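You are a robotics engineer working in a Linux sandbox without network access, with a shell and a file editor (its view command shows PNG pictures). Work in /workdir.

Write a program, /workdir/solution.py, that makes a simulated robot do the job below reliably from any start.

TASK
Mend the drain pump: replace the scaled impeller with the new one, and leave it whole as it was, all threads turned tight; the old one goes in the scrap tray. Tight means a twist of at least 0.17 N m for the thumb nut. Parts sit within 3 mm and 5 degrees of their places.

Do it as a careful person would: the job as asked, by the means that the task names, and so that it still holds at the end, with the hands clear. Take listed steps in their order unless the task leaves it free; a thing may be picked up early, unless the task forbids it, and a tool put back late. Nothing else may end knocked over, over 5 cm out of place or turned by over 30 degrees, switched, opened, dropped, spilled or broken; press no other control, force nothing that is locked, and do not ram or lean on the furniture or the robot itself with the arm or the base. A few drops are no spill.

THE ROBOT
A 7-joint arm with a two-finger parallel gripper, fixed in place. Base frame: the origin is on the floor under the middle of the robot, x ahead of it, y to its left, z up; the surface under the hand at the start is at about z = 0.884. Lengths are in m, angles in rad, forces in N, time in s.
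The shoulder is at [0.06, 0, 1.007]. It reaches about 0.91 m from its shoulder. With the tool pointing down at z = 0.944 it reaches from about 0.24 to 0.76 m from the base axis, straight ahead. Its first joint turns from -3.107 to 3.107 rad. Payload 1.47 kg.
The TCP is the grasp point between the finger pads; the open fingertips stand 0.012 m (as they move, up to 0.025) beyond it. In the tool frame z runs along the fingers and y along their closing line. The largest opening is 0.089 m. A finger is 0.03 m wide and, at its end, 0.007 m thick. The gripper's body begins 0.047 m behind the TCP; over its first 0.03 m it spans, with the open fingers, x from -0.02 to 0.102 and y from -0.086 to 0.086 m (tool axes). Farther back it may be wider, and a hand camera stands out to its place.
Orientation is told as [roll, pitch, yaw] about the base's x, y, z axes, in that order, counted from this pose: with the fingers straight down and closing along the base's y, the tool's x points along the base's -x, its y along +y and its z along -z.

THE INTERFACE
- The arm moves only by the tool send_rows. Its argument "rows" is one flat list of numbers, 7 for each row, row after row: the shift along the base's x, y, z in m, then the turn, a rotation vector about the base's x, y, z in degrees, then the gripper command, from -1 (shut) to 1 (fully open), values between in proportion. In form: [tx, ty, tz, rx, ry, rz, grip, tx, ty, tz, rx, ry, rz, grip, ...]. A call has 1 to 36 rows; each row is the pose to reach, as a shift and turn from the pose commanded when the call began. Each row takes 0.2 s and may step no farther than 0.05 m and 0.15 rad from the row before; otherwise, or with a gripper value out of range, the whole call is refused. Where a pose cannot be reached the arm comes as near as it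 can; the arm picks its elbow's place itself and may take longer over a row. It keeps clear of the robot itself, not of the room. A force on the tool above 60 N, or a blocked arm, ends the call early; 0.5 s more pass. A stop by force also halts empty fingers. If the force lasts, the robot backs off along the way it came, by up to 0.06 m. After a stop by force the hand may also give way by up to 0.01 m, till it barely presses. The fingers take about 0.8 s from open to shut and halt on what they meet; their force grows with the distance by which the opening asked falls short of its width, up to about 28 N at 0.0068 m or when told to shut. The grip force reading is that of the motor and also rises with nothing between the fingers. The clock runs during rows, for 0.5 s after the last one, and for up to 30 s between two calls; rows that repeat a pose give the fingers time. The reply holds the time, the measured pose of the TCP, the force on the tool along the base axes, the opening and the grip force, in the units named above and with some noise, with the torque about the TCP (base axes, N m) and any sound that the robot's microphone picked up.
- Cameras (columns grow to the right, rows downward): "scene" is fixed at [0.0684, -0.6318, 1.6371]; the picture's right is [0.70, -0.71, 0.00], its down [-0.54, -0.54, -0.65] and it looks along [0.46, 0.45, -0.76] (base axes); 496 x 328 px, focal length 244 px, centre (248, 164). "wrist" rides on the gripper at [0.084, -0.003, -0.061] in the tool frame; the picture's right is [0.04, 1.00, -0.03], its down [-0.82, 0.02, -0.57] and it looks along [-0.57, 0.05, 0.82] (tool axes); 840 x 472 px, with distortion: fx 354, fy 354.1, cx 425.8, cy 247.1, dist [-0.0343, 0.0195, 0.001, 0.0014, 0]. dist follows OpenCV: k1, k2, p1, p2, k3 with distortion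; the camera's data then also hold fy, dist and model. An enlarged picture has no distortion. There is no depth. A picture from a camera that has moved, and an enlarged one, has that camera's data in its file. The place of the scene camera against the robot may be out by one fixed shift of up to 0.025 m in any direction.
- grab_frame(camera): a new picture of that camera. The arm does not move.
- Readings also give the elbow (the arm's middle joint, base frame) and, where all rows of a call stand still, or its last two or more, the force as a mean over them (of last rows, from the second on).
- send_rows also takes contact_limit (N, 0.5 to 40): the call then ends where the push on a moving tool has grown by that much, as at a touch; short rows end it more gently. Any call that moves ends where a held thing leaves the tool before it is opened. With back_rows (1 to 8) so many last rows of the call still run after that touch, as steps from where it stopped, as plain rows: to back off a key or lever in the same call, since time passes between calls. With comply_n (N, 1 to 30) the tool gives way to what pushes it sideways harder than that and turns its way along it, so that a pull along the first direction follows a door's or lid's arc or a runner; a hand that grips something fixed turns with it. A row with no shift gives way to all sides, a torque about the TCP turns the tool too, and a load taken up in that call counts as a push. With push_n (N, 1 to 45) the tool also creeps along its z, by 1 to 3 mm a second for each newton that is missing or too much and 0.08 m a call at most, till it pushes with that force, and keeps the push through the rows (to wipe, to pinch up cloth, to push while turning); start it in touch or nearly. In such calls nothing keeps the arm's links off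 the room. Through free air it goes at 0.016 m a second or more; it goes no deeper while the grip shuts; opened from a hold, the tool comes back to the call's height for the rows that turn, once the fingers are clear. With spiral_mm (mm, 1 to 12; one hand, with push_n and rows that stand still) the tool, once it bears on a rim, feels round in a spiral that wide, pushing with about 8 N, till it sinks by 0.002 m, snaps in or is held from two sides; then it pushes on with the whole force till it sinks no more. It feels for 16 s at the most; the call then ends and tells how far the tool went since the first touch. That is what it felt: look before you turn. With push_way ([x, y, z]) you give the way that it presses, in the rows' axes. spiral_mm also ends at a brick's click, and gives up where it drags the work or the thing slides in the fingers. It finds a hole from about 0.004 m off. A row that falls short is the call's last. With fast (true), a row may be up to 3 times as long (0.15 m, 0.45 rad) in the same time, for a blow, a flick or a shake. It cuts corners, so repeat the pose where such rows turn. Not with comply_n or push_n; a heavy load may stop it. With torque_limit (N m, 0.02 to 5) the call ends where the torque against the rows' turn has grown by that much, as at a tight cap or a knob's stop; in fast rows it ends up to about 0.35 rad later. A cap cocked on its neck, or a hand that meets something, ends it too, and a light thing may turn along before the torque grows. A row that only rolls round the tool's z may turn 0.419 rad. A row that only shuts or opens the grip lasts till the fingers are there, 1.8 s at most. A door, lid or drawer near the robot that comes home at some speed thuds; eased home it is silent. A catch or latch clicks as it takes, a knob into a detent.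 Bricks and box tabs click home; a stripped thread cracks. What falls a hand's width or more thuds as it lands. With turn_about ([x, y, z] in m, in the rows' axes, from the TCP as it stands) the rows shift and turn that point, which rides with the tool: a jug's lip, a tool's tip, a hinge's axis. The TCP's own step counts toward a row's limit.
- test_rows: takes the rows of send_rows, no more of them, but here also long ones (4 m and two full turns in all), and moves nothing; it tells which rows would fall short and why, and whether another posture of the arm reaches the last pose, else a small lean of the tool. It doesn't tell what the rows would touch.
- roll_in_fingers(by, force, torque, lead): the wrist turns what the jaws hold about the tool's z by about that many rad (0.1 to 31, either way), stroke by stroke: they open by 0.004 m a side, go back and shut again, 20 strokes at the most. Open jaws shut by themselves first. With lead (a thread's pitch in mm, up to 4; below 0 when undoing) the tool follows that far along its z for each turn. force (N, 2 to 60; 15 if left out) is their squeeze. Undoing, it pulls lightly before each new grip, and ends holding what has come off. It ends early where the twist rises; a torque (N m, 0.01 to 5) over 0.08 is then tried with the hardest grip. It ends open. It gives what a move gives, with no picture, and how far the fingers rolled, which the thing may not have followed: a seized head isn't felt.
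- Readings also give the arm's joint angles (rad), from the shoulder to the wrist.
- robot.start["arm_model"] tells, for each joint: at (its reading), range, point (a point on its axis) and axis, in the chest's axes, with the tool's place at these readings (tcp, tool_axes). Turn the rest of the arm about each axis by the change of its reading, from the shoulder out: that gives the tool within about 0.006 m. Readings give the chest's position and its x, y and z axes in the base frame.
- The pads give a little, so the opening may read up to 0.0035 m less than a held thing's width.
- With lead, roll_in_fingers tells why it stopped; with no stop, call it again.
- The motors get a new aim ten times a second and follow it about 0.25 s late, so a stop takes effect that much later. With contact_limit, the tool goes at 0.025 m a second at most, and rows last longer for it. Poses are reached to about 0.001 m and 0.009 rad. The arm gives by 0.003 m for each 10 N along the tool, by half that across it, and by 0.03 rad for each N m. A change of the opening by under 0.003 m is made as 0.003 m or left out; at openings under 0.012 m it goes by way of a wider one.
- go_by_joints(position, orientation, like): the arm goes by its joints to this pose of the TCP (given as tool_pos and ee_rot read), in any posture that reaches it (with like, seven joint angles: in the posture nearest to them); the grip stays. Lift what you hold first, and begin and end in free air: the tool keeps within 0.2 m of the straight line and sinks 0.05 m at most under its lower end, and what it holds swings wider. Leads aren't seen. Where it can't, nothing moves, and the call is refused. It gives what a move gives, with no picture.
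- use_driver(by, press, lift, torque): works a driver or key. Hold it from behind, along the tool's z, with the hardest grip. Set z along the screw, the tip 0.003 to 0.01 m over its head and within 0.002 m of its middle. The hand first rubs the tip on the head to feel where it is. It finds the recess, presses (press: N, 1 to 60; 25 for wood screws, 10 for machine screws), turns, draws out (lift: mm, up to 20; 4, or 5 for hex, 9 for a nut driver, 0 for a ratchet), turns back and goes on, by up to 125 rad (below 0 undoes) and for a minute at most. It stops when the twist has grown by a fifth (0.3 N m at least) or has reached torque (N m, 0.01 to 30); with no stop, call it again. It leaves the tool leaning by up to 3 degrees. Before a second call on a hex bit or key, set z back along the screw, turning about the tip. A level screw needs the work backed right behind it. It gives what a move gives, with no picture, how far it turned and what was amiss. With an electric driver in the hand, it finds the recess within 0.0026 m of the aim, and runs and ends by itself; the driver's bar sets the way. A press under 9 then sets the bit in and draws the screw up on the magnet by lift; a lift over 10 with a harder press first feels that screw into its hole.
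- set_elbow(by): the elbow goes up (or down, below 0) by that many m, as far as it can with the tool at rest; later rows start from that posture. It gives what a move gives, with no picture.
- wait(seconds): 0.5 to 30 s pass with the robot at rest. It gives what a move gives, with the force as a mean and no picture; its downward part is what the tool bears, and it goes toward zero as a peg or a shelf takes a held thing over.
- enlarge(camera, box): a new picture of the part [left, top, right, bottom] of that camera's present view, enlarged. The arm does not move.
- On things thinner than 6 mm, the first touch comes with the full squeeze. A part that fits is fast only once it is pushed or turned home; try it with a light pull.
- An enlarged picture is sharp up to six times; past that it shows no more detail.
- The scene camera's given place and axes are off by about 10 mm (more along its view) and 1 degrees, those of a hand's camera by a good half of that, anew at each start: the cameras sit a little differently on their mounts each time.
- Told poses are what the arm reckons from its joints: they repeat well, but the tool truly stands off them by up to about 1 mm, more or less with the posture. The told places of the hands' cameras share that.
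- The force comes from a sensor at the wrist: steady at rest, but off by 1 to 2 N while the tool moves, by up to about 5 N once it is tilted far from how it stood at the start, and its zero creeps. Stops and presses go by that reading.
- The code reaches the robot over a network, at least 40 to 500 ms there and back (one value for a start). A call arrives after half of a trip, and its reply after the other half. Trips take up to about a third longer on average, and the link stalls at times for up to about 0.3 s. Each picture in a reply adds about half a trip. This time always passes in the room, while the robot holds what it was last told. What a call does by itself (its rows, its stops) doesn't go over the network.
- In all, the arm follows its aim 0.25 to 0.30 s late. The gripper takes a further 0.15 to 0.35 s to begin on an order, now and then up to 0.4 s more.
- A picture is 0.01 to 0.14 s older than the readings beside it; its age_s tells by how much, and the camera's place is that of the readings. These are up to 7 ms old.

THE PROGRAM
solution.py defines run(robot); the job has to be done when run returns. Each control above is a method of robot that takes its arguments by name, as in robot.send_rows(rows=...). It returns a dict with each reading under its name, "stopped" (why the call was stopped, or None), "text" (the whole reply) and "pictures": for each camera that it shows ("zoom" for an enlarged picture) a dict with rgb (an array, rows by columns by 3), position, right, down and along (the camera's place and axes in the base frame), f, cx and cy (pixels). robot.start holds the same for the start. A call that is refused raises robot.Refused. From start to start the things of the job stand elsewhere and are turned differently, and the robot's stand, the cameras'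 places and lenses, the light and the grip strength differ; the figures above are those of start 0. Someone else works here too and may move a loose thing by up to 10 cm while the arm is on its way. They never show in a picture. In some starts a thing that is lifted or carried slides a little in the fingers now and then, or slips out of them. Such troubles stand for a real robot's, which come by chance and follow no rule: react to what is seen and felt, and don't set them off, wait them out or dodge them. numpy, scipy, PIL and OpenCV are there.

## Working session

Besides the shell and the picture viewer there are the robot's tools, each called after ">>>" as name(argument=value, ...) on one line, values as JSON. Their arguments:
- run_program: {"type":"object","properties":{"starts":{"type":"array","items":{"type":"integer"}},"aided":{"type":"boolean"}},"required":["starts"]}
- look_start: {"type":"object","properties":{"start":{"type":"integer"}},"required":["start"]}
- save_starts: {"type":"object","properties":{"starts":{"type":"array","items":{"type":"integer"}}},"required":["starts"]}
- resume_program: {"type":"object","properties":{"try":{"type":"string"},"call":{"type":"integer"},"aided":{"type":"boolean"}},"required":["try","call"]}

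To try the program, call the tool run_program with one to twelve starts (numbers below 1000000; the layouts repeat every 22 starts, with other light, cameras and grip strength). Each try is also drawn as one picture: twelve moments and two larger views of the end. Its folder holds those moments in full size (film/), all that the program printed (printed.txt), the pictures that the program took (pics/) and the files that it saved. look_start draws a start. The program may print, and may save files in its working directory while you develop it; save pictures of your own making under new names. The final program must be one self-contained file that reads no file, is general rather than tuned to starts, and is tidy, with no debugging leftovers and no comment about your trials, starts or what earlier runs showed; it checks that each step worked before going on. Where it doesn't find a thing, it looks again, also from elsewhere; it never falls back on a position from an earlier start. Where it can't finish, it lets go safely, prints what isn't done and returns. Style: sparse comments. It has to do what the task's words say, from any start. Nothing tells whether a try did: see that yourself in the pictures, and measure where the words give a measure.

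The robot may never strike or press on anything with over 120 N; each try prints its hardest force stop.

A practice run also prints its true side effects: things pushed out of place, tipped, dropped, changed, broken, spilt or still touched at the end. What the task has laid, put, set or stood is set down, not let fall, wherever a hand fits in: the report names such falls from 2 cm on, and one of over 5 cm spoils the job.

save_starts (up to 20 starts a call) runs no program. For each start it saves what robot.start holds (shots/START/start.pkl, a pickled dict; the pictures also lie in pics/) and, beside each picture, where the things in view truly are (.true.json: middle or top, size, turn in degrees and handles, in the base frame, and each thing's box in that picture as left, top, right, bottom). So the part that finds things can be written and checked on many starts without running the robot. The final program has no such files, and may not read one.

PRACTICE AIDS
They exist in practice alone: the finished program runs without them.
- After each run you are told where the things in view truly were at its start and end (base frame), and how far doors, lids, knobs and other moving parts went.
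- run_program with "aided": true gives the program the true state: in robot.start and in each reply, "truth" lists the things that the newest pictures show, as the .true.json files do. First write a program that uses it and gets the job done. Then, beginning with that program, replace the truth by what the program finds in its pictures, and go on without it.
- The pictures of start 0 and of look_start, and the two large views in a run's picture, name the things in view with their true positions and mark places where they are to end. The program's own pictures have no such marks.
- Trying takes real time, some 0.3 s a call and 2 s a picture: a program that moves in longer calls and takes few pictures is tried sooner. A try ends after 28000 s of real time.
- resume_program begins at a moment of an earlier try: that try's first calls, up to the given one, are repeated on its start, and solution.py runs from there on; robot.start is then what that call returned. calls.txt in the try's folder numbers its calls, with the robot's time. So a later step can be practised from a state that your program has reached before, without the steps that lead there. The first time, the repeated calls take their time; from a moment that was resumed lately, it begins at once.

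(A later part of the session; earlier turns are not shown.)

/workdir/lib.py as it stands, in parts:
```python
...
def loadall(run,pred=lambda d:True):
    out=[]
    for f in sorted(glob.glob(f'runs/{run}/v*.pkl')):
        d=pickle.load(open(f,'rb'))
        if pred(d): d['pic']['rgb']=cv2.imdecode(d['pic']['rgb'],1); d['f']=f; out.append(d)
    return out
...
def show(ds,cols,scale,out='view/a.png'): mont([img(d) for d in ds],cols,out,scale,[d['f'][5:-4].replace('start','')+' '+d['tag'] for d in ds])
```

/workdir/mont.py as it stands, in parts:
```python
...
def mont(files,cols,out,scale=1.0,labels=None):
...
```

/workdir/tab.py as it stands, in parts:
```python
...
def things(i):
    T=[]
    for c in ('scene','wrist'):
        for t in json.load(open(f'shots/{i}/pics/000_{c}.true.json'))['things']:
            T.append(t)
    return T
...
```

```bash
cd /workdir && cat src/c_arm.py src/dbg.py lib.py tab.py t_cal.py; ls src; tail -150 solution.py
```

```text
WIDEST = 0.089
FINGER = 0.0244  # from the TCP to the tips of nearly shut fingers
ROLL_LIMIT = 2.75


class Arm:
    """Moves the fingertips; the yaw is counted on through whole turns of the wrist."""

    def __init__(self, robot):
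        self.robot, self.reading = robot, robot.start
        self.yaw, self.pitch = float(self.reading["ee_rot"][2]), 0.0
        self.aim, self.width = self.tip, WIDEST
        self.correction = np.zeros(6)
        self.lens = robot.start["pictures"]["wrist"]
        view = View(self.lens)
        self.camera_place = self.axes.T @ (view.eye - self.tip)
        self.camera_axes = self.axes.T @ view.axes

    @property
    def axes(self):
        return Rotation.from_euler("xyz", self.reading["ee_rot"]).as_matrix() @ TOOL_DOWN

    @property
    def tip(self):
        return np.array(self.reading["tool_pos"], float) + FINGER * self.axes[:, 2]

    @property
    def force(self):
        return np.array(self.reading.get("mean force", self.reading["wrist_force"]), float)

    @property
    def opening(self):
        return self.reading["opening"]

    def yaw_for(self, roll, place=None):
        """The yaw at which the last joint stands at about this angle."""
        swing = 0.0 if place is None else wrap(bearing(place) - bearing(self.aim))
        return self.yaw + self.reading["joint angles"][6] - roll + swing

    def go(self, *legs, **options):
        """Runs straight legs; tells whether they were run to their end."""
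        poses = []
        here, width = np.array([*self.aim, self.yaw, self.pitch]), self.width
        for leg in legs:
            there = np.array([*leg.get("to", here[:3]), leg.get("yaw", here[3]), leg.get("pitch", here[4])])
            width = leg.get("width", width)
            shift = np.linalg.norm(there[:3] - here[:3]) + FINGER * abs(there[4] - here[4])
            turn = 0.41 if shift == 0 and there[4] == 0 else 0.33 if options.get("fast") else 0.14
            count = max(1, int(np.ceil(max(shift / leg.get("step", 0.04),
                                           np.linalg.norm(there[3:] - here[3:]) / leg.get("turn", turn)))))
            poses += [(here + (there - here) * k / count, width) for k in range(1, count + 1)]
            poses += [(there, width)] * leg.get("hold", 0)
            here = there
        for first in range(0, len(poses), 36):
            if not self._send(poses[first:first + 36], options):
                return False
        return True

    def _send(self, poses, options):
        before = tool_axes(self.yaw, self.pitch)
        rows = []
        for pose, width in poses:
            axes = tool_axes(*pose[3:])
            rows += [*(pose[:3] - self.aim - FINGER * (axes - before)[:, 2]),
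                     *Rotation.from_matrix(axes @ before.T).as_rotvec(degrees=True),
                     np.clip(2 * width / WIDEST - 1, -1, 1)]
        rolled = self.yaw + self.reading["joint angles"][6] - bearing(self.aim)
        way = np.array([[*self.aim, self.yaw, self.pitch]] + [pose for pose, _ in poses])
        self.reading = self.robot.send_rows(rows=[round(float(x), 7) for x in rows], **options)
        whole = not self.reading["stopped"] and "out of reach" not in self.reading["text"]
        end = way[-1]
        if not whole or "push_n" in options:
            rolled += bearing(self.tip)
            felt = [*self.tip, rolled + wrap(self.reading["ee_rot"][2] - rolled), self.reading["ee_rot"][1]]
            end = np.clip(felt, way.min(0), way.max(0))
            if "push_n" in options or np.linalg.norm(end[:3] - self.tip) > 0.003:
                end[:3] = self.tip
        self.aim, self.yaw, self.pitch, self.width = end[:3].copy(), end[3], end[4], poses[-1][1]
        return whole

    def go_upright(self, place, yaw):
        """Goes by the joints into the posture with the elbow on top."""
        roll = wrap(np.pi + bearing(place) - yaw)
        self.reading = self.robot.go_by_joints(
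            position=[float(x) for x in place + FINGER * UP], orientation=[0.0, 0.0, float(wrap(yaw))],
            like=[bearing(place), 0.0, 0.0, 1.4, 0.0, 1.7, float(roll)])
        self.aim, self.yaw, self.pitch = np.array(place, float), yaw, 0.0

    def look(self, camera="wrist"):
        picture = self.robot.grab_frame(camera=camera)["pictures"][camera]
        return View(picture, self.correction) if camera == "wrist" else View(picture)

    def look_at(self, point, radius):
        """An enlarged view of the ball of this radius round the point."""
        right, down, along = (self.axes @ self.camera_axes).T
        view = View(dict(self.lens, position=self.tip + self.axes @ self.camera_place,
                         right=right, down=down, along=along), self.correction)
        size = np.array(view.rgb.shape[1::-1])
        half = np.clip(view.focal[0] * radius / ((point - view.eye) @ view.axes[:, 2]), 40, size[1] / 2)
        middle = np.clip(view.pixels(point), half, size - half)
        box = [int(x) for x in (*(middle - half), *(middle + half))]
        return View(self.robot.enlarge(camera="wrist", box=box)["pictures"]["zoom"], self.correction)

import pickle as _pk, time as _tm, sys as _sys
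np.set_printoptions(precision=4, suppress=True, linewidth=200)
_log = open('log.txt', 'w', buffering=1)
def dbg(*a): print(*a, file=_log)
class Spy:
    def __init__(s, r):
        s.r = r; s.start = r.start; s.Refused = r.Refused; s.n = 0; s.truth = r.start.get('truth'); s.arm = None; s.last = r.start
    def __getattr__(s, name):
        def call(**kw):
            f = _sys._getframe(1); names = []
            while f and f.f_code.co_name != 'run':
                if isinstance(f.f_locals.get('self'), Arm): s.arm = f.f_locals['self']
                elif not f.f_code.co_name.startswith('<'): names.append(f.f_code.co_name)
                f = f.f_back
            try: r = getattr(s.r, name)(**kw)
            except s.Refused as e:
                dbg('REFUSED', name, e); raise
            s.n += 1; who = '<'.join(names[:2])
            if r.get('pictures'):
                s.truth = r.get('truth'); pic = list(r['pictures'].values())[0]; pic['n'] = s.n
                small = dict(pic, rgb=cv2.imencode('.png', pic['rgb'])[1])
                _pk.dump(dict(pic=small, truth=s.truth, who=who, tip=s.arm.tip, axes=s.arm.axes, corr=s.arm.correction, opening=s.arm.opening, tag=getattr(Spy, 'tag', '')), open('v%03d.pkl' % s.n, 'wb'))
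                dbg('#%d' % s.n, name, who, getattr(Spy, 'tag', ''))
            else:
                o = {k: v for k, v in kw.items() if k not in ('rows', 'like', 'position', 'orientation')}
                extra = [l[:110] for l in r['text'].split('\n') if not l.startswith(('t:', 'tool_pos', 'ee_rot', 'wrist_f', 'mean f', 'ft_t', 'opening', 'grip_f', 'joint', 'elbow', 'chest'))]
                dbg('#%d t%.0f' % (s.n, r['t']), who, '' if name == 'send_rows' else name, o or '', 'p %.1f %.1f %.1f' % tuple(np.array(r['tool_pos']) * 1e3 - [0, 0, 24.4]), 'r %.3f %.3f %.2f' % tuple(r['ee_rot']),
                    ('M' if 'mean force' in r else 'F') + ' %.1f %.1f %.1f' % tuple(r.get('mean force', r['wrist_force'])), 'Tz %.2f' % r['ft_torque'][2], 'o %.1f g%.0f' % (r['opening'] * 1e3, r['grip_force']), 'q %.1f %.2f' % (r['joint angles'][2], r['joint angles'][6]), *extra)
            return r
        return call
    def tr(s, *names):
        dbg('   TRUTH', *['%s %s y%d t%d;' % (t['name'], t['centre'], t['yaw'], t['tilt']) for t in s.truth or [] if t['name'] in names])
import pickle,glob,cv2,numpy as np
from mont import mont
np.set_printoptions(precision=4,suppress=True,linewidth=200)
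def load(f):
    d=pickle.load(open(f,'rb')); d['pic']['rgb']=cv2.imdecode(d['pic']['rgb'],1); d['f']=f; return d
def loadall(run,pred=lambda d:True):
    out=[]
    for f in sorted(glob.glob(f'runs/{run}/v*.pkl')):
        d=pickle.load(open(f,'rb'))
        if pred(d): d['pic']['rgb']=cv2.imdecode(d['pic']['rgb'],1); d['f']=f; out.append(d)
    return out
def img(d): return cv2.rotate(d['pic']['rgb'][...,::-1].copy(),cv2.ROTATE_180)
def show(ds,cols,scale,out='view/a.png'): mont([img(d) for d in ds],cols,out,scale,[d['f'][5:-4].replace('start','')+' '+d['tag'] for d in ds])
import json,pickle,numpy as np,sys
np.set_printoptions(precision=3,suppress=True,linewidth=200)
names=set()
def things(i):
    T=[]
    for c in ('scene','wrist'):
        for t in json.load(open(f'shots/{i}/pics/000_{c}.true.json'))['things']:
            T.append(t)
    return T
if __name__=='__main__':
  for i in range(22):
    d=pickle.load(open(f'shots/{i}/start.pkl','rb'))
    T=things(i); D={t['name']:t for t in T}
    for t in T:
        if t['name'] not in names: names.add(t['name']); print('      NEW',t)
    cp=D['clamp plate'];p=np.array(cp['centre'])
    y=np.radians(cp['yaw']);R=np.array([[np.cos(y),np.sin(y)],[-np.sin(y),np.cos(y)]])
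    rel=lambda n:R@(np.array(D[n].get('centre',D[n].get('top')))[:2]-p[:2]) if n in D else None
    print(i,'tool',np.array(d['tool_pos']),'pump',p,'r %.2f az %.0f yaw %.0f'%(np.hypot(*p[:2]),np.degrees(np.arctan2(p[1],p[0])),cp['yaw']),cp['size'][0],'imp',rel('new impeller'),D['new impeller']['tilt'],'tray',rel('pump scrap'),'board',rel('pump parts board'),D.get('pump parts board',{}).get('yaw'), 'f',d['pictures']['wrist']['f'])
exec(open('src/a_cam.py').read());exec(open('src/b1_find.py').read())
from lib import *
from tab import things
import time
S=np.array([0.06,0,1.007])
for f in sorted(glob.glob('shots/*')):
    d=pickle.load(open(f+'/start.pkl','rb'));c=[t for t in things(f[6:]) if t['name']=='clamp plate'][0]['centre']
    print(f[6:],[round(np.degrees(wrap(b-bearing(c-S)))) for b in pump_bearings([View(p) for p in d['pictures'].values()],S)],end='; ')
print();ims=[];C={}
for s in (0,9,21,6,14,20):
    ds=loadall(f'007_start{s}',lambda d:d['pic']['n']<18)
    N=np.array([at_height(t['centre'],t['foot_top_z'][1]) for t in ds[0]['truth'] if t['name']=='thumb nut']);N=np.array(sorted(N,key=lambda p:bearing(p-N.mean(0))))
    t=time.time();v=View(ds[0]['pic']);B=find_nuts(v,at_height(N.mean(0),1.0),0.2,0.0008);print(s,[round(a,2) for a,_ in nut_bores(v,at_height(N.mean(0),1.0),0.2,0.0008)],round(time.time()-t,2))
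    sg=[];corr=np.zeros(6)
    for d in ds[1:]:
        if 'dist' in d['pic']: continue
        v=View(d['pic'],corr);F=find_nuts(v,B.mean(0),0.08)
        if F is None: print('miss',d['f']);continue
        sg.append((d['pic'],v.pixels(matched(F,B))))
        if len(sg)>1: corr,B,e=adjust(sg,corr,B)
    N=matched(N,B);corr,B,e=adjust(sg,corr,B,(0,N[0,2]));print(corr,(B-N).ravel()*1e3,e);C[s]=corr,B
    for d in ds[:4:2]:
        v=View(d['pic'],corr);p=Plan(v,at_height(B.mean(0),B[0,2]-0.11),0.35,0.002);rgb=p.rgb*balanced(v)*p.seen[...,None]
        ims+=[np.clip(rgb,0,255).astype(np.uint8)[...,::-1],(np.stack([wood(rgb),green(rgb),red(rgb)],-1)*255).astype(np.uint8)]
pickle.dump(C,open('cal7.pkl','wb'))
mont(ims,8,'view/a.png',0.65)
a_cam.py
b1_find.py
c_arm.py
dbg.py
x_nut.py
                return False
        return True

    def _send(self, poses, options):
        before = tool_axes(self.yaw, self.pitch)
        rows = []
        for pose, width in poses:
            axes = tool_axes(*pose[3:])
            rows += [*(pose[:3] - self.aim - FINGER * (axes - before)[:, 2]),
                     *Rotation.from_matrix(axes @ before.T).as_rotvec(degrees=True),
                     np.clip(2 * width / WIDEST - 1, -1, 1)]
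        rolled = self.yaw + self.reading["joint angles"][6] - bearing(self.aim)
        way = np.array([[*self.aim, self.yaw, self.pitch]] + [pose for pose, _ in poses])
        self.reading = self.robot.send_rows(rows=[round(float(x), 7) for x in rows], **options)
        whole = not self.reading["stopped"] and "out of reach" not in self.reading["text"]
        end = way[-1]
        if not whole or "push_n" in options:
            rolled += bearing(self.tip)
            felt = [*self.tip, rolled + wrap(self.reading["ee_rot"][2] - rolled), self.reading["ee_rot"][1]]
            end = np.clip(felt, way.min(0), way.max(0))
            if "push_n" in options or np.linalg.norm(end[:3] - self.tip) > 0.003:
                end[:3] = self.tip
        self.aim, self.yaw, self.pitch, self.width = end[:3].copy(), end[3], end[4], poses[-1][1]
        return whole

    def go_upright(self, place, yaw):
        """Goes by the joints into the posture with the elbow on top."""
        roll = wrap(np.pi + bearing(place) - yaw)
        self.reading = self.robot.go_by_joints(
            position=[float(x) for x in place + FINGER * UP], orientation=[0.0, 0.0, float(wrap(yaw))],
            like=[bearing(place), 0.0, 0.0, 1.4, 0.0, 1.7, float(roll)])
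        self.aim, self.yaw, self.pitch = np.array(place, float), yaw, 0.0

    def look(self, camera="wrist"):
        picture = self.robot.grab_frame(camera=camera)["pictures"][camera]
        return View(picture, self.correction) if camera == "wrist" else View(picture)

    def look_at(self, point, radius):
        """An enlarged view of the ball of this radius round the point."""
        right, down, along = (self.axes @ self.camera_axes).T
        view = View(dict(self.lens, position=self.tip + self.axes @ self.camera_place,
                         right=right, down=down, along=along), self.correction)
        size = np.array(view.rgb.shape[1::-1])
        half = np.clip(view.focal[0] * radius / ((point - view.eye) @ view.axes[:, 2]), 40, size[1] / 2)
        middle = np.clip(view.pixels(point), half, size - half)
        box = [int(x) for x in (*(middle - half), *(middle + half))]
        return View(self.robot.enlarge(camera="wrist", box=box)["pictures"]["zoom"], self.correction)

import pickle as _pk, time as _tm, sys as _sys
np.set_printoptions(precision=4, suppress=True, linewidth=200)
_log = open('log.txt', 'w', buffering=1)
def dbg(*a): print(*a, file=_log)
class Spy:
    def __init__(s, r):
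        s.r = r; s.start = r.start; s.Refused = r.Refused; s.n = 0; s.truth = r.start.get('truth'); s.arm = None; s.last = r.start
    def __getattr__(s, name):
        def call(**kw):
            f = _sys._getframe(1); names = []
            while f and f.f_code.co_name != 'run':
                if isinstance(f.f_locals.get('self'), Arm): s.arm = f.f_locals['self']
                elif not f.f_code.co_name.startswith('<'): names.append(f.f_code.co_name)
                f = f.f_back
            try: r = getattr(s.r, name)(**kw)
            except s.Refused as e:
                dbg('REFUSED', name, e); raise
            s.n += 1; who = '<'.join(names[:2])
            if r.get('pictures'):
                s.truth = r.get('truth'); pic = list(r['pictures'].values())[0]; pic['n'] = s.n
                small = dict(pic, rgb=cv2.imencode('.png', pic['rgb'])[1])
                _pk.dump(dict(pic=small, truth=s.truth, who=who, tip=s.arm.tip, axes=s.arm.axes, corr=s.arm.correction, opening=s.arm.opening, tag=getattr(Spy, 'tag', '')), open('v%03d.pkl' % s.n, 'wb'))
                dbg('#%d' % s.n, name, who, getattr(Spy, 'tag', ''))
            else:
                o = {k: v for k, v in kw.items() if k not in ('rows', 'like', 'position', 'orientation')}
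                extra = [l[:110] for l in r['text'].split('\n') if not l.startswith(('t:', 'tool_pos', 'ee_rot', 'wrist_f', 'mean f', 'ft_t', 'opening', 'grip_f', 'joint', 'elbow', 'chest'))]
                dbg('#%d t%.0f' % (s.n, r['t']), who, '' if name == 'send_rows' else name, o or '', 'p %.1f %.1f %.1f' % tuple(np.array(r['tool_pos']) * 1e3 - [0, 0, 24.4]), 'r %.3f %.3f %.2f' % tuple(r['ee_rot']),
                    ('M' if 'mean force' in r else 'F') + ' %.1f %.1f %.1f' % tuple(r.get('mean force', r['wrist_force'])), 'Tz %.2f' % r['ft_torque'][2], 'o %.1f g%.0f' % (r['opening'] * 1e3, r['grip_force']), 'q %.1f %.2f' % (r['joint angles'][2], r['joint angles'][6]), *extra)
            return r
        return call
    def tr(s, *names):
        dbg('   TRUTH', *['%s %s y%d t%d;' % (t['name'], t['centre'], t['yaw'], t['tilt']) for t in s.truth or [] if t['name'] in names])
def run(robot):
    robot=Spy(robot); a=Arm(robot)
    T = {t['name']: t for t in robot.start['truth']}
    N = np.array([at_height(t['centre'],t['foot_top_z'][1]) for t in robot.start['truth'] if t['name']=='thumb nut'])
    c=N.mean(0); az=bearing(c); py=np.radians(T['clamp plate']['yaw']+90)
    a.go_upright(at_height(heading(az)*0.46,1.17),az+0.3)
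    a.look()
    V=[];obs=[]
    for q,back,up in ((2.6,0.06,0.10),(1.3,0.03,0.025),(0,-0.02,0.06),(-1.3,0.03,0.05),(-2.6,-0.015,0.025)):
        y=a.yaw_for(q,c); a.go(dict(to=c-heading(y)*back+UP*up,yaw=y,hold=1),fast=True)
        v=a.look_at(c,0.055); V.append(v); a.look()
        pk=nut_bores(v,c,0.07)
        obs.append(v.pixels([bore_middle(v,min([p for _,p in pk[:3]],key=lambda p:apart(p,n)))[0] for n in N]))
    touch=None
    def res(x):
        return np.concatenate([(View(d.picture,x[:6]).pixels(x[6:].reshape(3,3))-o).ravel()/0.7 for d,o in zip(V,obs)]+[x[:3]/0.006,x[3:6]/0.01,[0 if touch is None else (x[8]+0.0005-touch)/0.0001]])
    r=least_squares(res,np.r_[np.zeros(6),N.ravel()],x_scale=0.001); dbg('CAL',r.x[:6],(r.x[6:].reshape(3,3)-N).ravel()*1e3,np.std(r.fun[:-7])*.7)
    n=r.x[6:9]
    a.go(dict(to=n+UP*0.012,yaw=a.yaw_for(0),width=0.008),fast=True)
    a.go(dict(to=n-UP*0.01,step=0.002),contact_limit=3)
    a.go(dict(to=a.aim-UP*0.001,hold=1)); touch=a.tip[2]
    r=least_squares(res,r.x,x_scale=0.001); dbg('CAL',r.x[:6],(r.x[6:].reshape(3,3)-N).ravel()*1e3,np.std(r.fun[:-7])*.7)
    a.correction=r.x[:6]; N=r.x[6:].reshape(3,3)+UP*0.0005; c=N.mean(0); s=np.mean([apart(n,c) for n in N])/0.0375
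    z0=N[:,2].min()-0.1094*s; dbg('SCALE',s,z0,T['new impeller']['foot_top_z'],T['pump housing']['foot_top_z'],N)
    H=lambda h:z0+h*s
    a.go(dict(to=at_height(a.aim,H(0.125))))
    f=heading(py); l=heading(py+np.pi/2)
    imp=np.array(T['new impeller']['centre'])
    spots=[c+f*u+l*v for u,v in ((-0.075,-0.12),(-0.07,-0.18),(-0.075,0.12),(-0.07,0.19),(0.05,0.12),(0.0,0.19),(0.0,0.125),(0.06,0.19))]
    spots=[p for p in spots if apart(p,imp)>0.05]
    def snap(tag,P,rad): Spy.tag=tag; a.look_at(P,rad); Spy.tag=''
    def park(tag,drop,open_to,turn=True):
        p=spots.pop(0); snap('held '+tag,a.tip-UP*0.005,0.03 if tag not in('plate','housing') else 0.055)
        y=a.yaw_for(2.6,p)
        a.go(dict(to=at_height(p,a.aim[2]),yaw=y),dict(to=at_height(p,z0+drop+0.008)),fast=True)
        snap('low '+tag,a.tip-UP*0.005,0.03 if tag not in('plate','housing') else 0.055)
        a.go(dict(to=at_height(p,z0+drop-0.008),step=0.002),contact_limit=2); dbg('DROP',tag,drop,a.tip[2]-z0)
        a.go(dict(width=open_to),dict(to=a.aim+UP*0.04))
        snap('parked '+tag,a.tip-UP*0.045,0.03 if tag not in('plate','housing') else 0.055)
        a.go(dict(to=at_height(a.aim,H(0.125))))
    for n in N:
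        p=at_height(n,H(0.104)+0.0012); y0=a.yaw_for(2.7,p)
        a.go(dict(to=at_height(p,H(0.125)),yaw=y0,width=0.031),fast=True)
        a.go(dict(to=p,step=0.005),contact_limit=5); y0=a.yaw_for(2.75)
        for k in range(7):
            a.go(dict(width=0.031),dict(yaw=y0),dict(width=0),dict(yaw=y0+(5.4 if k<6 else 0.4)))
        a.go(dict(to=p+UP*0.003,hold=2))
        a.go(dict(to=p+UP*0.04,step=0.01))
        park('nut',0.0225*s-0.004,0.034)
    def survey(tag,h):
        for k,(q,back,up,pitch) in enumerate(((2.1,0.0,0.15,0),(0.0,-0.04,0.15,0),(1.05,0,0.125,0))):
            y=a.yaw_for(q,c); y+=wrap(py-y,np.pi/3)
            a.go(dict(to=at_height(c,H(up))-heading(y)*back,yaw=y,width=0.06,hold=1),fast=True)
            snap(tag,at_height(c,H(h)),0.055)
        snap(tag+' near',at_height(c,H(h)),0.025); robot.tr('pump motor','clamp plate','pump housing','shaft cap','scaled impeller')
    def take(tag,h,w,lift):
        survey('with '+tag,h)
        a.go(dict(width=w)); a.go(dict(to=at_height(c,H(h)),step=0.004),contact_limit=4)
        if a.reading['stopped']: a.go(dict(to=a.aim+UP*0.001))
        a.go(dict(width=0,hold=2)); snap('gripped '+tag,a.tip-UP*0.005,0.03 if tag not in('plate','housing') else 0.055)
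        for k in range(5):
            a.go(dict(to=a.aim+UP*0.0015,hold=2))
        snap('raised '+tag,a.tip-UP*0.03,0.06); robot.tr('pump motor','clamp plate','pump housing','shaft cap','scaled impeller')
        a.go(dict(to=at_height(c,H(lift)),step=0.008))
    take('plate',0.0855,0.046,0.13); park('plate',0.0065,0.046)
    take('housing',0.086,0.038,0.15); park('housing',0.041*s,0.038)
    take('cap',0.0705,0.022,0.115); park('cap',0.0025,0.022)
    take('old',0.0615,0.022,0.125)
    spots.insert(0,np.array(T['pump scrap']['top'])); park('old',0.017,0.022)
    survey('bare',0.06)
```

```bash
cd /workdir && cat mont.py; ls runs/007_start14 | head -80; python3 -c "
from lib import *
ds=loadall('007_start14')
print([(d['pic']['n'],d['tag']) for d in ds])
show(ds[:12],3,0.6)
"
```

```text
import sys,cv2,numpy as np
def mont(files,cols,out,scale=1.0,labels=None):
    ims=[cv2.imread(f) if isinstance(f,str) else f for f in files]
    h=max(i.shape[0] for i in ims);w=max(i.shape[1] for i in ims)
    rows=(len(ims)+cols-1)//cols
    M=np.zeros((rows*h,cols*w,3),np.uint8)
    for k,i in enumerate(ims):
        i=i.copy()
        if labels: cv2.putText(i,str(labels[k]),(5,20),0,0.7,(0,0,255),2)
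        M[k//cols*h:k//cols*h+i.shape[0],k%cols*w:k%cols*w+i.shape[1]]=i
    if scale!=1: M=cv2.resize(M,None,fx=scale,fy=scale,interpolation=cv2.INTER_AREA if scale<1 else cv2.INTER_CUBIC)
    cv2.imwrite(out,M)
if __name__=='__main__':
    import os
    fs=sys.argv[4:]
    mont(fs,int(sys.argv[2]),sys.argv[1],float(sys.argv[3]),[os.path.basename(f)[:-4] for f in fs])
calls.txt
film
film.png
log.txt
pics
printed.txt
solution.py
v002.pkl
v004.pkl
v005.pkl
v007.pkl
v008.pkl
v010.pkl
v011.pkl
v013.pkl
v014.pkl
v016.pkl
v017.pkl
v033.pkl
v035.pkl
v038.pkl
v051.pkl
v053.pkl
v056.pkl
v069.pkl
v071.pkl
v074.pkl
v077.pkl
v079.pkl
v081.pkl
v082.pkl
v086.pkl
v092.pkl
v094.pkl
v096.pkl
v099.pkl
v102.pkl
v104.pkl
v106.pkl
v107.pkl
v112.pkl
v118.pkl
v120.pkl
v122.pkl
v125.pkl
v128.pkl
v130.pkl
v132.pkl
v133.pkl
v138.pkl
v144.pkl
v146.pkl
v148.pkl
v151.pkl
v154.pkl
v156.pkl
v158.pkl
v159.pkl
v164.pkl
v170.pkl
v172.pkl
v174.pkl
v178.pkl
v181.pkl
v183.pkl
v185.pkl
v186.pkl
[(2, ''), (4, ''), (5, ''), (7, ''), (8, ''), (10, ''), (11, ''), (13, ''), (14, ''), (16, ''), (17, ''), (33, 'held nut'), (35, 'low nut'), (38, 'parked nut'), (51, 'held nut'), (53, 'low nut'), (56, 'parked nut'), (69, 'held nut'), (71, 'low nut'), (74, 'parked nut'), (77, 'with plate'), (79, 'with plate'), (81, 'with plate'), (82, 'with plate near'), (86, 'gripped plate'), (92, 'raised plate'), (94, 'held plate'), (96, 'low plate'), (99, 'parked plate'), (102, 'with housing'), (104, 'with housing'), (106, 'with housing'), (107, 'with housing near'), (112, 'gripped housing'), (118, 'raised housing'), (120, 'held housing'), (122, 'low housing'), (125, 'parked housing'), (128, 'with cap'), (130, 'with cap'), (132, 'with cap'), (133, 'with cap near'), (138, 'gripped cap'), (144, 'raised cap'), (146, 'held cap'), (148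, 'low cap'), (151, 'parked cap'), (154, 'with old'), (156, 'with old'), (158, 'with old'), (159, 'with old near'), (164, 'gripped old'), (170, 'raised old'), (172, 'held old'), (174, 'low old'), (178, 'parked old'), (181, 'bare'), (183, 'bare'), (185, 'bare'), (186, 'bare near')]
```

View /workdir/view/a.png

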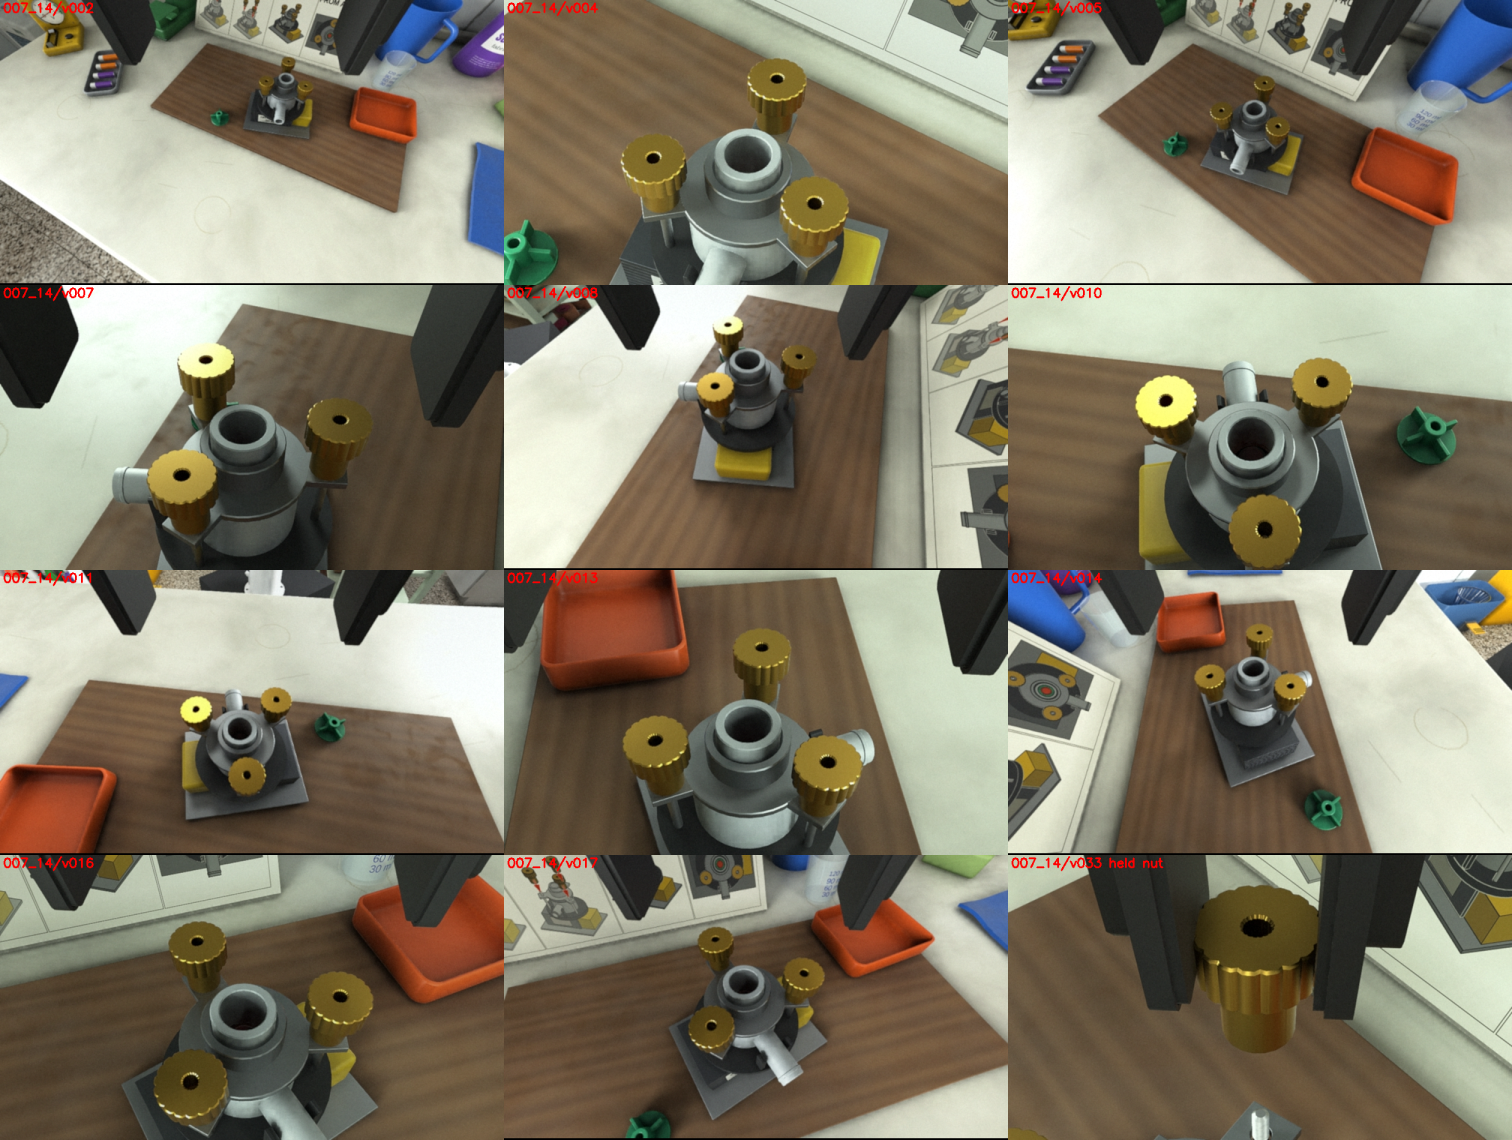

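```bash
cd /workdir && python3 -c "
from lib import *
ds=loadall('007_start14',lambda d:d['pic']['n'] in (35,38,77,79,81,86,92,94,96,99,102,106))
show(ds,3,0.6)
"; sed -n 1,100p runs/007_start14/log.txt | cut -c1-170
```

```text
#1 t2  go_by_joints  p 359.9 -287.2 1170.2 r 0.002 0.000 -0.37 F -0.1 0.2 -0.1 Tz 0.00 o 88.9 g0 q 0.0 2.75
#2 grab_frame  
#3 t4   {'fast': True} p 452.3 -395.7 1099.5 r -0.002 -0.005 -0.22 F -0.1 -0.1 0.2 Tz 0.01 o 88.9 g0 q -0.0 2.57
#4 enlarge  
#5 grab_frame  
#6 t6   {'fast': True} p 498.0 -435.8 1023.5 r 0.000 0.000 1.09 F -0.1 -0.2 -0.2 Tz 0.01 o 88.9 g0 q 0.1 1.30
#7 enlarge  
#8 grab_frame  
#9 t8   {'fast': True} p 495.5 -395.2 1059.4 r 0.000 0.005 2.44 F -0.2 -0.2 -0.1 Tz 0.00 o 88.9 g0 q 0.4 0.05
#10 enlarge  
#11 grab_frame  
#12 t10   {'fast': True} p 535.5 -390.2 1049.2 r 0.000 0.003 -2.49 F -0.1 0.0 0.0 Tz 0.00 o 88.9 g0 q 0.6 -1.19
#13 enlarge  
#14 grab_frame  
#15 t12   {'fast': True} p 517.6 -421.8 1024.4 r 0.000 0.003 -1.13 F -0.2 0.2 0.0 Tz 0.00 o 88.9 g0 q 0.8 -2.56
#16 enlarge  
#17 grab_frame  
CAL [-0.004   0.008  -0.0127 -0.0042  0.0095  0.0072] [ 1.4009 -0.897  16.1594 -0.0309  1.1227 12.1747 -1.3109  0.3859 15.7414] 6.258644692971078
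#18 t15   {'fast': True} p 544.1 -426.5 1027.1 r -0.002 0.004 2.60 F 0.0 0.0 0.1 Tz 0.00 o 7.2 g0 q 0.3 -0.10
#19 t18   {'contact_limit': 3} p 544.0 -425.9 1005.0 r -0.002 0.004 2.60 F 0.0 0.0 -0.1 Tz 0.00 o 7.2 g0 q 0.3 -0.09
#20 t19    p 544.0 -426.1 1004.2 r -0.002 0.004 2.60 F 0.0 0.1 0.0 Tz 0.01 o 7.2 g0 q 0.3 -0.09
CAL [-0.0042  0.0025 -0.0027 -0.0036  0.0097  0.0071] [ 1.4059 -0.8759  4.7035 -0.0212  1.1213  0.7235 -1.2833  0.4005  4.3034] 6.271128469683861
SCALE 0.9861586754963002 0.8923377083580726 [0.892, 0.91] [0.936, 0.993] [[ 0.5444 -0.4259  1.0042]
 [ 0.51   -0.3719  1.0002]
 [ 0.4797 -0.4276  1.0048]]
#21 t20    p 544.1 -425.6 1015.1 r -0.002 0.002 2.60 F 0.1 0.1 0.0 Tz 0.01 o 7.2 g0 q 0.3 -0.10
#22 t22   {'fast': True} p 544.3 -425.8 1015.5 r -0.002 -0.002 -0.20 F 0.2 0.1 0.2 Tz 0.00 o 31.3 g0 q -0.1 2.59
#23 t23   {'contact_limit': 5} p 544.4 -425.6 996.4 r -0.002 -0.002 -0.19 F 0.1 -0.1 0.0 Tz 0.00 o 31.3 g0 q -0.1 2.58
#24 t28    p 545.0 -426.8 997.2 r 0.002 -0.004 -1.24 F 1.1 -1.6 1.7 Tz -0.01 o 24.1 g28 q 0.7 -2.42
#25 t36    p 544.5 -425.7 996.3 r 0.002 -0.004 -1.24 F 0.4 0.1 0.0 Tz 0.01 o 24.1 g28 q 0.7 -2.42
#26 t44    p 544.5 -425.8 996.4 r 0.000 -0.002 -1.24 F -0.2 0.5 -0.1 Tz 0.01 o 23.8 g28 q 0.7 -2.42
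#27 t52    p 544.6 -426.1 996.8 r 0.000 -0.002 -1.25 F 0.6 -0.3 2.2 Tz 0.00 o 22.3 g28 q 0.7 -2.42
#28 t60    p 544.3 -425.4 996.6 r 0.002 0.000 -1.25 F 0.4 0.4 2.4 Tz -0.01 o 22.0 g28 q 0.7 -2.41
#29 t67    p 544.5 -425.8 996.4 r 0.003 0.000 -1.24 F -0.2 -0.1 0.1 Tz 0.00 o 22.0 g28 q 0.7 -2.42
#30 t72    p 544.4 -425.7 995.8 r -0.002 -0.003 0.04 F 0.0 0.0 0.1 Tz 0.00 o 22.0 g28 q -0.0 2.37
#31 t74    p 544.2 -425.9 998.5 r -0.003 -0.002 0.04 M -0.1 -0.0 -0.4 Tz 0.00 o 22.0 g28 q -0.0 2.37
#32 t75    p 544.6 -425.9 1035.2 r -0.002 -0.002 0.04 F -0.1 -0.1 -0.7 Tz 0.00 o 22.0 g28 q -0.0 2.37
#33 enlarge snap<park held nut
#34 t78 park  {'fast': True} p 388.9 -479.1 917.3 r 0.002 0.000 -0.41 F -0.1 0.0 -0.5 Tz -0.01 o 22.0 g28 q -0.1 2.55
#35 enlarge snap<park low nut
#36 t80 park  {'contact_limit': 2} p 388.8 -479.2 911.0 r 0.000 0.000 -0.41 F 0.1 0.2 0.5 Tz 0.01 o 22.0 g28 q -0.1 2.55 stopped in row 6: the force on the tool changed b
DROP nut 0.018188570198666754 0.018662291641927453
#37 t81 park   p 388.5 -478.8 951.1 r 0.000 0.000 -0.41 F -0.1 0.2 0.0 Tz 0.01 o 33.5 g0 q -0.1 2.55
#38 enlarge snap<park parked nut
#39 t83 park   p 388.4 -479.3 1015.3 r 0.000 0.000 -0.41 F 0.0 0.0 0.3 Tz 0.00 o 33.5 g0 q -0.2 2.55
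#40 t84   {'fast': True} p 510.4 -372.0 1015.5 r -0.003 0.000 -0.30 F 0.0 0.0 0.0 Tz 0.00 o 30.2 g0 q -0.1 2.74
#41 t86   {'contact_limit': 5} p 510.5 -372.1 996.1 r 0.000 0.000 -0.30 F 0.0 0.0 0.1 Tz 0.01 o 30.2 g0 q -0.1 2.73
#42 t90    p 509.8 -370.1 997.0 r 0.002 0.002 -1.19 F -1.9 3.1 2.5 Tz -0.01 o 24.1 g28 q 0.7 -2.47
#43 t99    p 510.1 -371.8 995.9 r 0.002 -0.002 -1.20 F 0.3 0.2 0.2 Tz -0.01 o 24.1 g28 q 0.6 -2.47
#44 t106    p 510.1 -371.6 996.7 r 0.000 -0.002 -1.20 F 0.1 0.0 2.6 Tz -0.02 o 24.1 g28 q 0.7 -2.46
#45 t115    p 509.9 -371.7 996.7 r 0.002 -0.002 -1.20 F 0.2 0.0 2.7 Tz -0.01 o 23.8 g27 q 0.7 -2.46
#46 t123    p 509.8 -371.1 996.9 r -0.002 0.000 -1.20 F -0.7 2.2 3.1 Tz -0.02 o 22.0 g28 q 0.7 -2.47
#47 t130    p 510.0 -371.6 996.1 r 0.002 -0.002 -1.20 F -0.1 0.5 0.3 Tz 0.00 o 22.3 g28 q 0.6 -2.48
#48 t136    p 509.7 -371.5 996.5 r -0.002 -0.005 0.08 F -0.3 -0.5 2.1 Tz 0.00 o 22.0 g29 q -0.0 2.36
#49 t137    p 510.0 -371.7 998.2 r 0.000 -0.003 0.08 M -0.0 -0.5 -0.7 Tz 0.00 o 22.0 g28 q -0.0 2.36
#50 t138    p 509.8 -371.7 1035.8 r 0.000 -0.003 0.08 F 0.1 -0.1 -0.6 Tz 0.00 o 22.0 g28 q -0.0 2.36
#51 enlarge snap<park held nut
#52 t141 park  {'fast': True} p 364.9 -534.3 918.0 r 0.000 0.000 -0.50 F 0.1 -0.2 -0.9 Tz -0.01 o 22.0 g28 q -0.2 2.53
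#53 enlarge snap<park low nut
#54 t143 park  {'contact_limit': 2} p 365.3 -534.3 911.6 r 0.000 0.000 -0.50 F -0.1 0.1 0.5 Tz 0.01 o 22.0 g28 q -0.2 2.53 stopped in row 7: the force on the tool changed
DROP nut 0.018188570198666754 0.019262291641927498
#55 t145 park   p 364.8 -534.3 951.6 r 0.000 0.000 -0.50 F -0.1 0.0 -0.1 Tz -0.01 o 33.5 g0 q -0.2 2.53
#56 enlarge snap<park parked nut
#57 t146 park   p 365.4 -534.6 1015.0 r 0.000 0.000 -0.50 F -0.1 -0.2 0.3 Tz 0.00 o 33.5 g0 q -0.2 2.53
#58 t148   {'fast': True} p 479.3 -427.7 1016.5 r -0.001 0.000 -0.43 F -0.2 -0.3 0.4 Tz 0.00 o 30.2 g0 q -0.2 2.73
#59 t149   {'contact_limit': 5} p 480.1 -427.1 996.4 r 0.002 0.000 -0.43 F 0.1 -0.2 0.3 Tz 0.00 o 30.2 g0 q -0.2 2.73
#60 t154    p 478.8 -427.5 997.0 r -0.002 0.006 -1.33 F -2.4 2.0 2.2 Tz -0.01 o 22.0 g28 q 0.6 -2.44
#61 t161    p 479.0 -427.8 996.9 r 0.000 -0.002 -1.33 F -3.4 -0.7 1.4 Tz 0.00 o 22.0 g28 q 0.6 -2.44
#62 t169    p 479.4 -428.2 996.6 r 0.000 0.000 -1.33 F -2.0 0.0 0.5 Tz 0.00 o 22.0 g28 q 0.6 -2.45
#63 t177    p 479.2 -427.2 997.0 r -0.002 0.000 -1.33 F -0.7 -0.3 2.8 Tz 0.01 o 22.0 g28 q 0.6 -2.44
#64 t185    p 479.8 -427.8 996.0 r 0.000 0.002 -1.33 F -0.3 -0.8 0.0 Tz 0.01 o 22.0 g28 q 0.6 -2.44
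#65 t194    p 479.7 -427.4 996.2 r 0.000 0.000 -1.33 F -0.2 0.1 0.3 Tz 0.00 o 22.0 g28 q 0.6 -2.44
#66 t199    p 479.5 -427.9 995.9 r 0.001 0.000 -0.05 F -0.2 -0.3 0.2 Tz 0.00 o 22.3 g28 q -0.1 2.36
#67 t200    p 479.4 -427.9 998.5 r 0.001 0.000 -0.05 M -0.3 -0.0 -0.3 Tz 0.00 o 22.3 g28 q -0.1 2.36
#68 t202    p 479.2 -427.4 1035.3 r 0.003 0.000 -0.05 F 0.0 -0.1 -0.6 Tz 0.00 o 22.3 g28 q -0.1 2.36
#69 enlarge snap<park held nut
#70 t204 park  {'fast': True} p 538.4 -207.8 919.1 r -0.002 -0.002 0.07 F -0.1 -0.4 0.0 Tz 0.00 o 22.3 g28 q -0.0 2.65
#71 enlarge snap<park low nut
#72 t207 park  {'contact_limit': 2} p 538.5 -207.7 902.1 r 0.000 0.001 0.07 F -0.2 0.0 -0.2 Tz 0.00 o 22.3 g28 q 0.0 2.67
DROP nut 0.018188570198666754 0.009762303841926334
#73 t208 park   p 539.1 -208.2 942.4 r 0.000 0.001 0.07 F -0.2 -0.2 0.2 Tz 0.01 o 33.5 g0 q 0.0 2.66
#74 enlarge snap<park parked nut
#75 t210 park   p 539.1 -207.4 1015.1 r 0.000 0.001 0.07 F 0.0 0.0 -0.4 Tz -0.01 o 33.5 g0 q 0.0 2.66
#76 t212 survey<take  {'fast': True} p 511.0 -408.6 1040.2 r 0.003 0.002 0.56 F -0.2 -0.1 0.1 Tz -0.01 o 59.8 g0 q -0.1 1.83
#77 enlarge snap<survey with plate
#78 t214 survey<take  {'fast': True} p 475.9 -389.6 1040.5 r 0.002 0.004 2.65 F -0.1 -0.1 0.1 Tz 0.00 o 59.8 g0 q 0.2 -0.22
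#79 enlarge snap<survey with plate
#80 t216 survey<take  {'fast': True} p 511.5 -408.5 1015.2 r 0.002 0.000 1.61 F 0.2 -0.3 -0.2 Tz 0.00 o 59.8 g0 q 0.1 0.83
#81 enlarge snap<survey with plate
#82 enlarge snap<survey with plate near
   TRUTH pump housing [0.494, -0.4, 0.965] y-118 t0; clamp plate [0.517, -0.412, 0.978] y-118 t0; shaft cap [0.51, -0.408, 0.966] y-117 t0; pump motor [0.51, -0.408, 0.93
#83 t217 take   p 511.4 -408.0 1015.7 r 0.002 0.002 1.61 M -0.2 -0.2 0.2 Tz 0.00 o 45.7 g0 q 0.1 0.83
#84 t220 take  {'contact_limit': 4} p 511.0 -408.4 976.4 r 0.002 0.000 1.61 F -0.1 -0.1 0.1 Tz 0.00 o 45.7 g0 q 0.1 0.83
#85 t221 take   p 510.8 -408.4 976.6 r 0.002 0.000 1.61 M -0.3 -0.1 0.2 Tz 0.00 o 34.9 g28 q 0.1 0.83
#86 enlarge snap<take gripped plate
#87 t223 take   p 510.9 -408.4 976.6 r 0.002 0.002 1.61 M -0.1 -0.2 -1.6 Tz 0.00 o 34.9 g28 q 0.1 0.83
#88 t224 take   p 511.2 -408.3 978.3 r 0.002 0.000 1.61 M -1.3 0.1 -2.7 Tz 0.02 o 34.9 g28 q 0.1 0.83
#89 t225 take   p 511.0 -408.3 979.4 r 0.002 0.000 1.61 M -0.8 0.4 -3.1 Tz 0.01 o 34.9 g28 q 0.1 0.83
#90 t226 take   p 511.1 -407.9 981.9 r 0.002 0.002 1.61 M -0.4 0.2 -2.9 Tz 0.00 o 34.9 g28 q 0.1 0.83
#91 t228 take   p 511.2 -408.3 982.7 r 0.002 0.002 1.61 M -0.2 -0.1 -2.9 Tz 0.00 o 34.9 g28 q 0.1 0.83
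```

View /workdir/view/a.png

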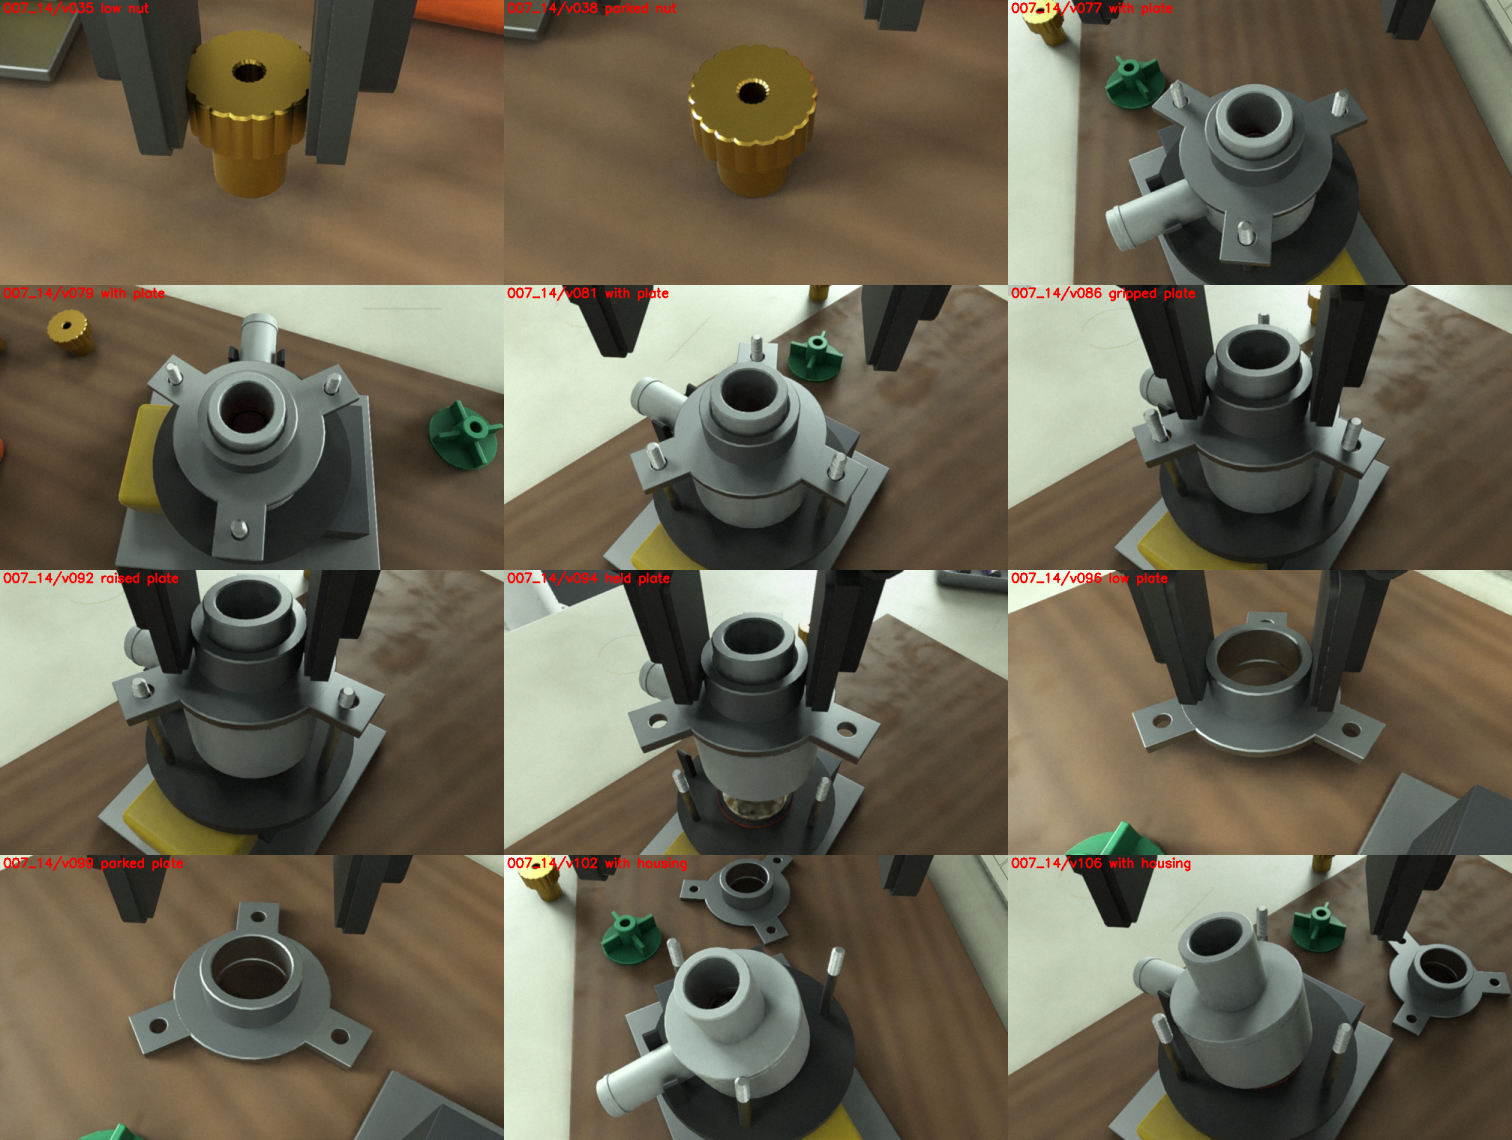

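```bash
cd /workdir && cat > t_lay.py <<'E'
from tab import things
import numpy as np,cv2
from mont import mont
ims=[]
for i in range(22):
    T=things(i);D={t['name']:t for t in T}
    c=np.array(D['clamp plate']['centre'])[:2];az=np.arctan2(c[1],c[0]-0.06)
    R=np.array([[np.sin(az),-np.cos(az)],[-np.cos(az),-np.sin(az)]]);k=380
    im=np.full((280,380,3),255,np.uint8);P=lambda p:tuple(int(x) for x in (R@(np.array(p[:2])-c)*k+[190,150]))
    for r in (0.64,0.70): cv2.circle(im,P([0.06,0]),int(r*k),(255,200,200))
    for t in T:
        p=np.array(t.get('centre',t.get('top')));s=t['size'];y=np.radians(t.get('yaw',0));u=np.array([np.cos(y),np.sin(y)])*s[0]/2;v=np.array([-np.sin(y),np.cos(y)])*s[1]/2
        top=t.get('foot_top_z',[0,p[2]])[1]-0.889
        col=(0,160,0) if 'new' in t['name'] else (0,0,255) if 'scrap' in t['name'] else (0,0,0) if top>0.06 else (160,160,160)
        cv2.polylines(im,[np.array([P(p[:2]+a*u+b*v) for a,b in((1,1),(1,-1),(-1,-1),(-1,1))])],True,col)
        if top>0.06 and np.linalg.norm(p[:2]-c)>0.08: cv2.putText(im,'%s %d'%(t['name'].split()[-1][:4],top*100),P(p),0,0.35,(200,0,0))
    cv2.putText(im,str(i),(3,270),0,0.6,(0,0,255));ims.append(im)
    if i==0: print(D['pump leaflet'])
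mont(ims,5,'view/a.png',0.95)
E
python3 t_lay.py
```

```text
Traceback (most recent call last):
  File "/workdir/t_lay.py", line 18, in <module>
    if i==0: print(D['pump leaflet'])
                   ~^^^^^^^^^^^^^^^^
KeyError: 'pump leaflet'
```

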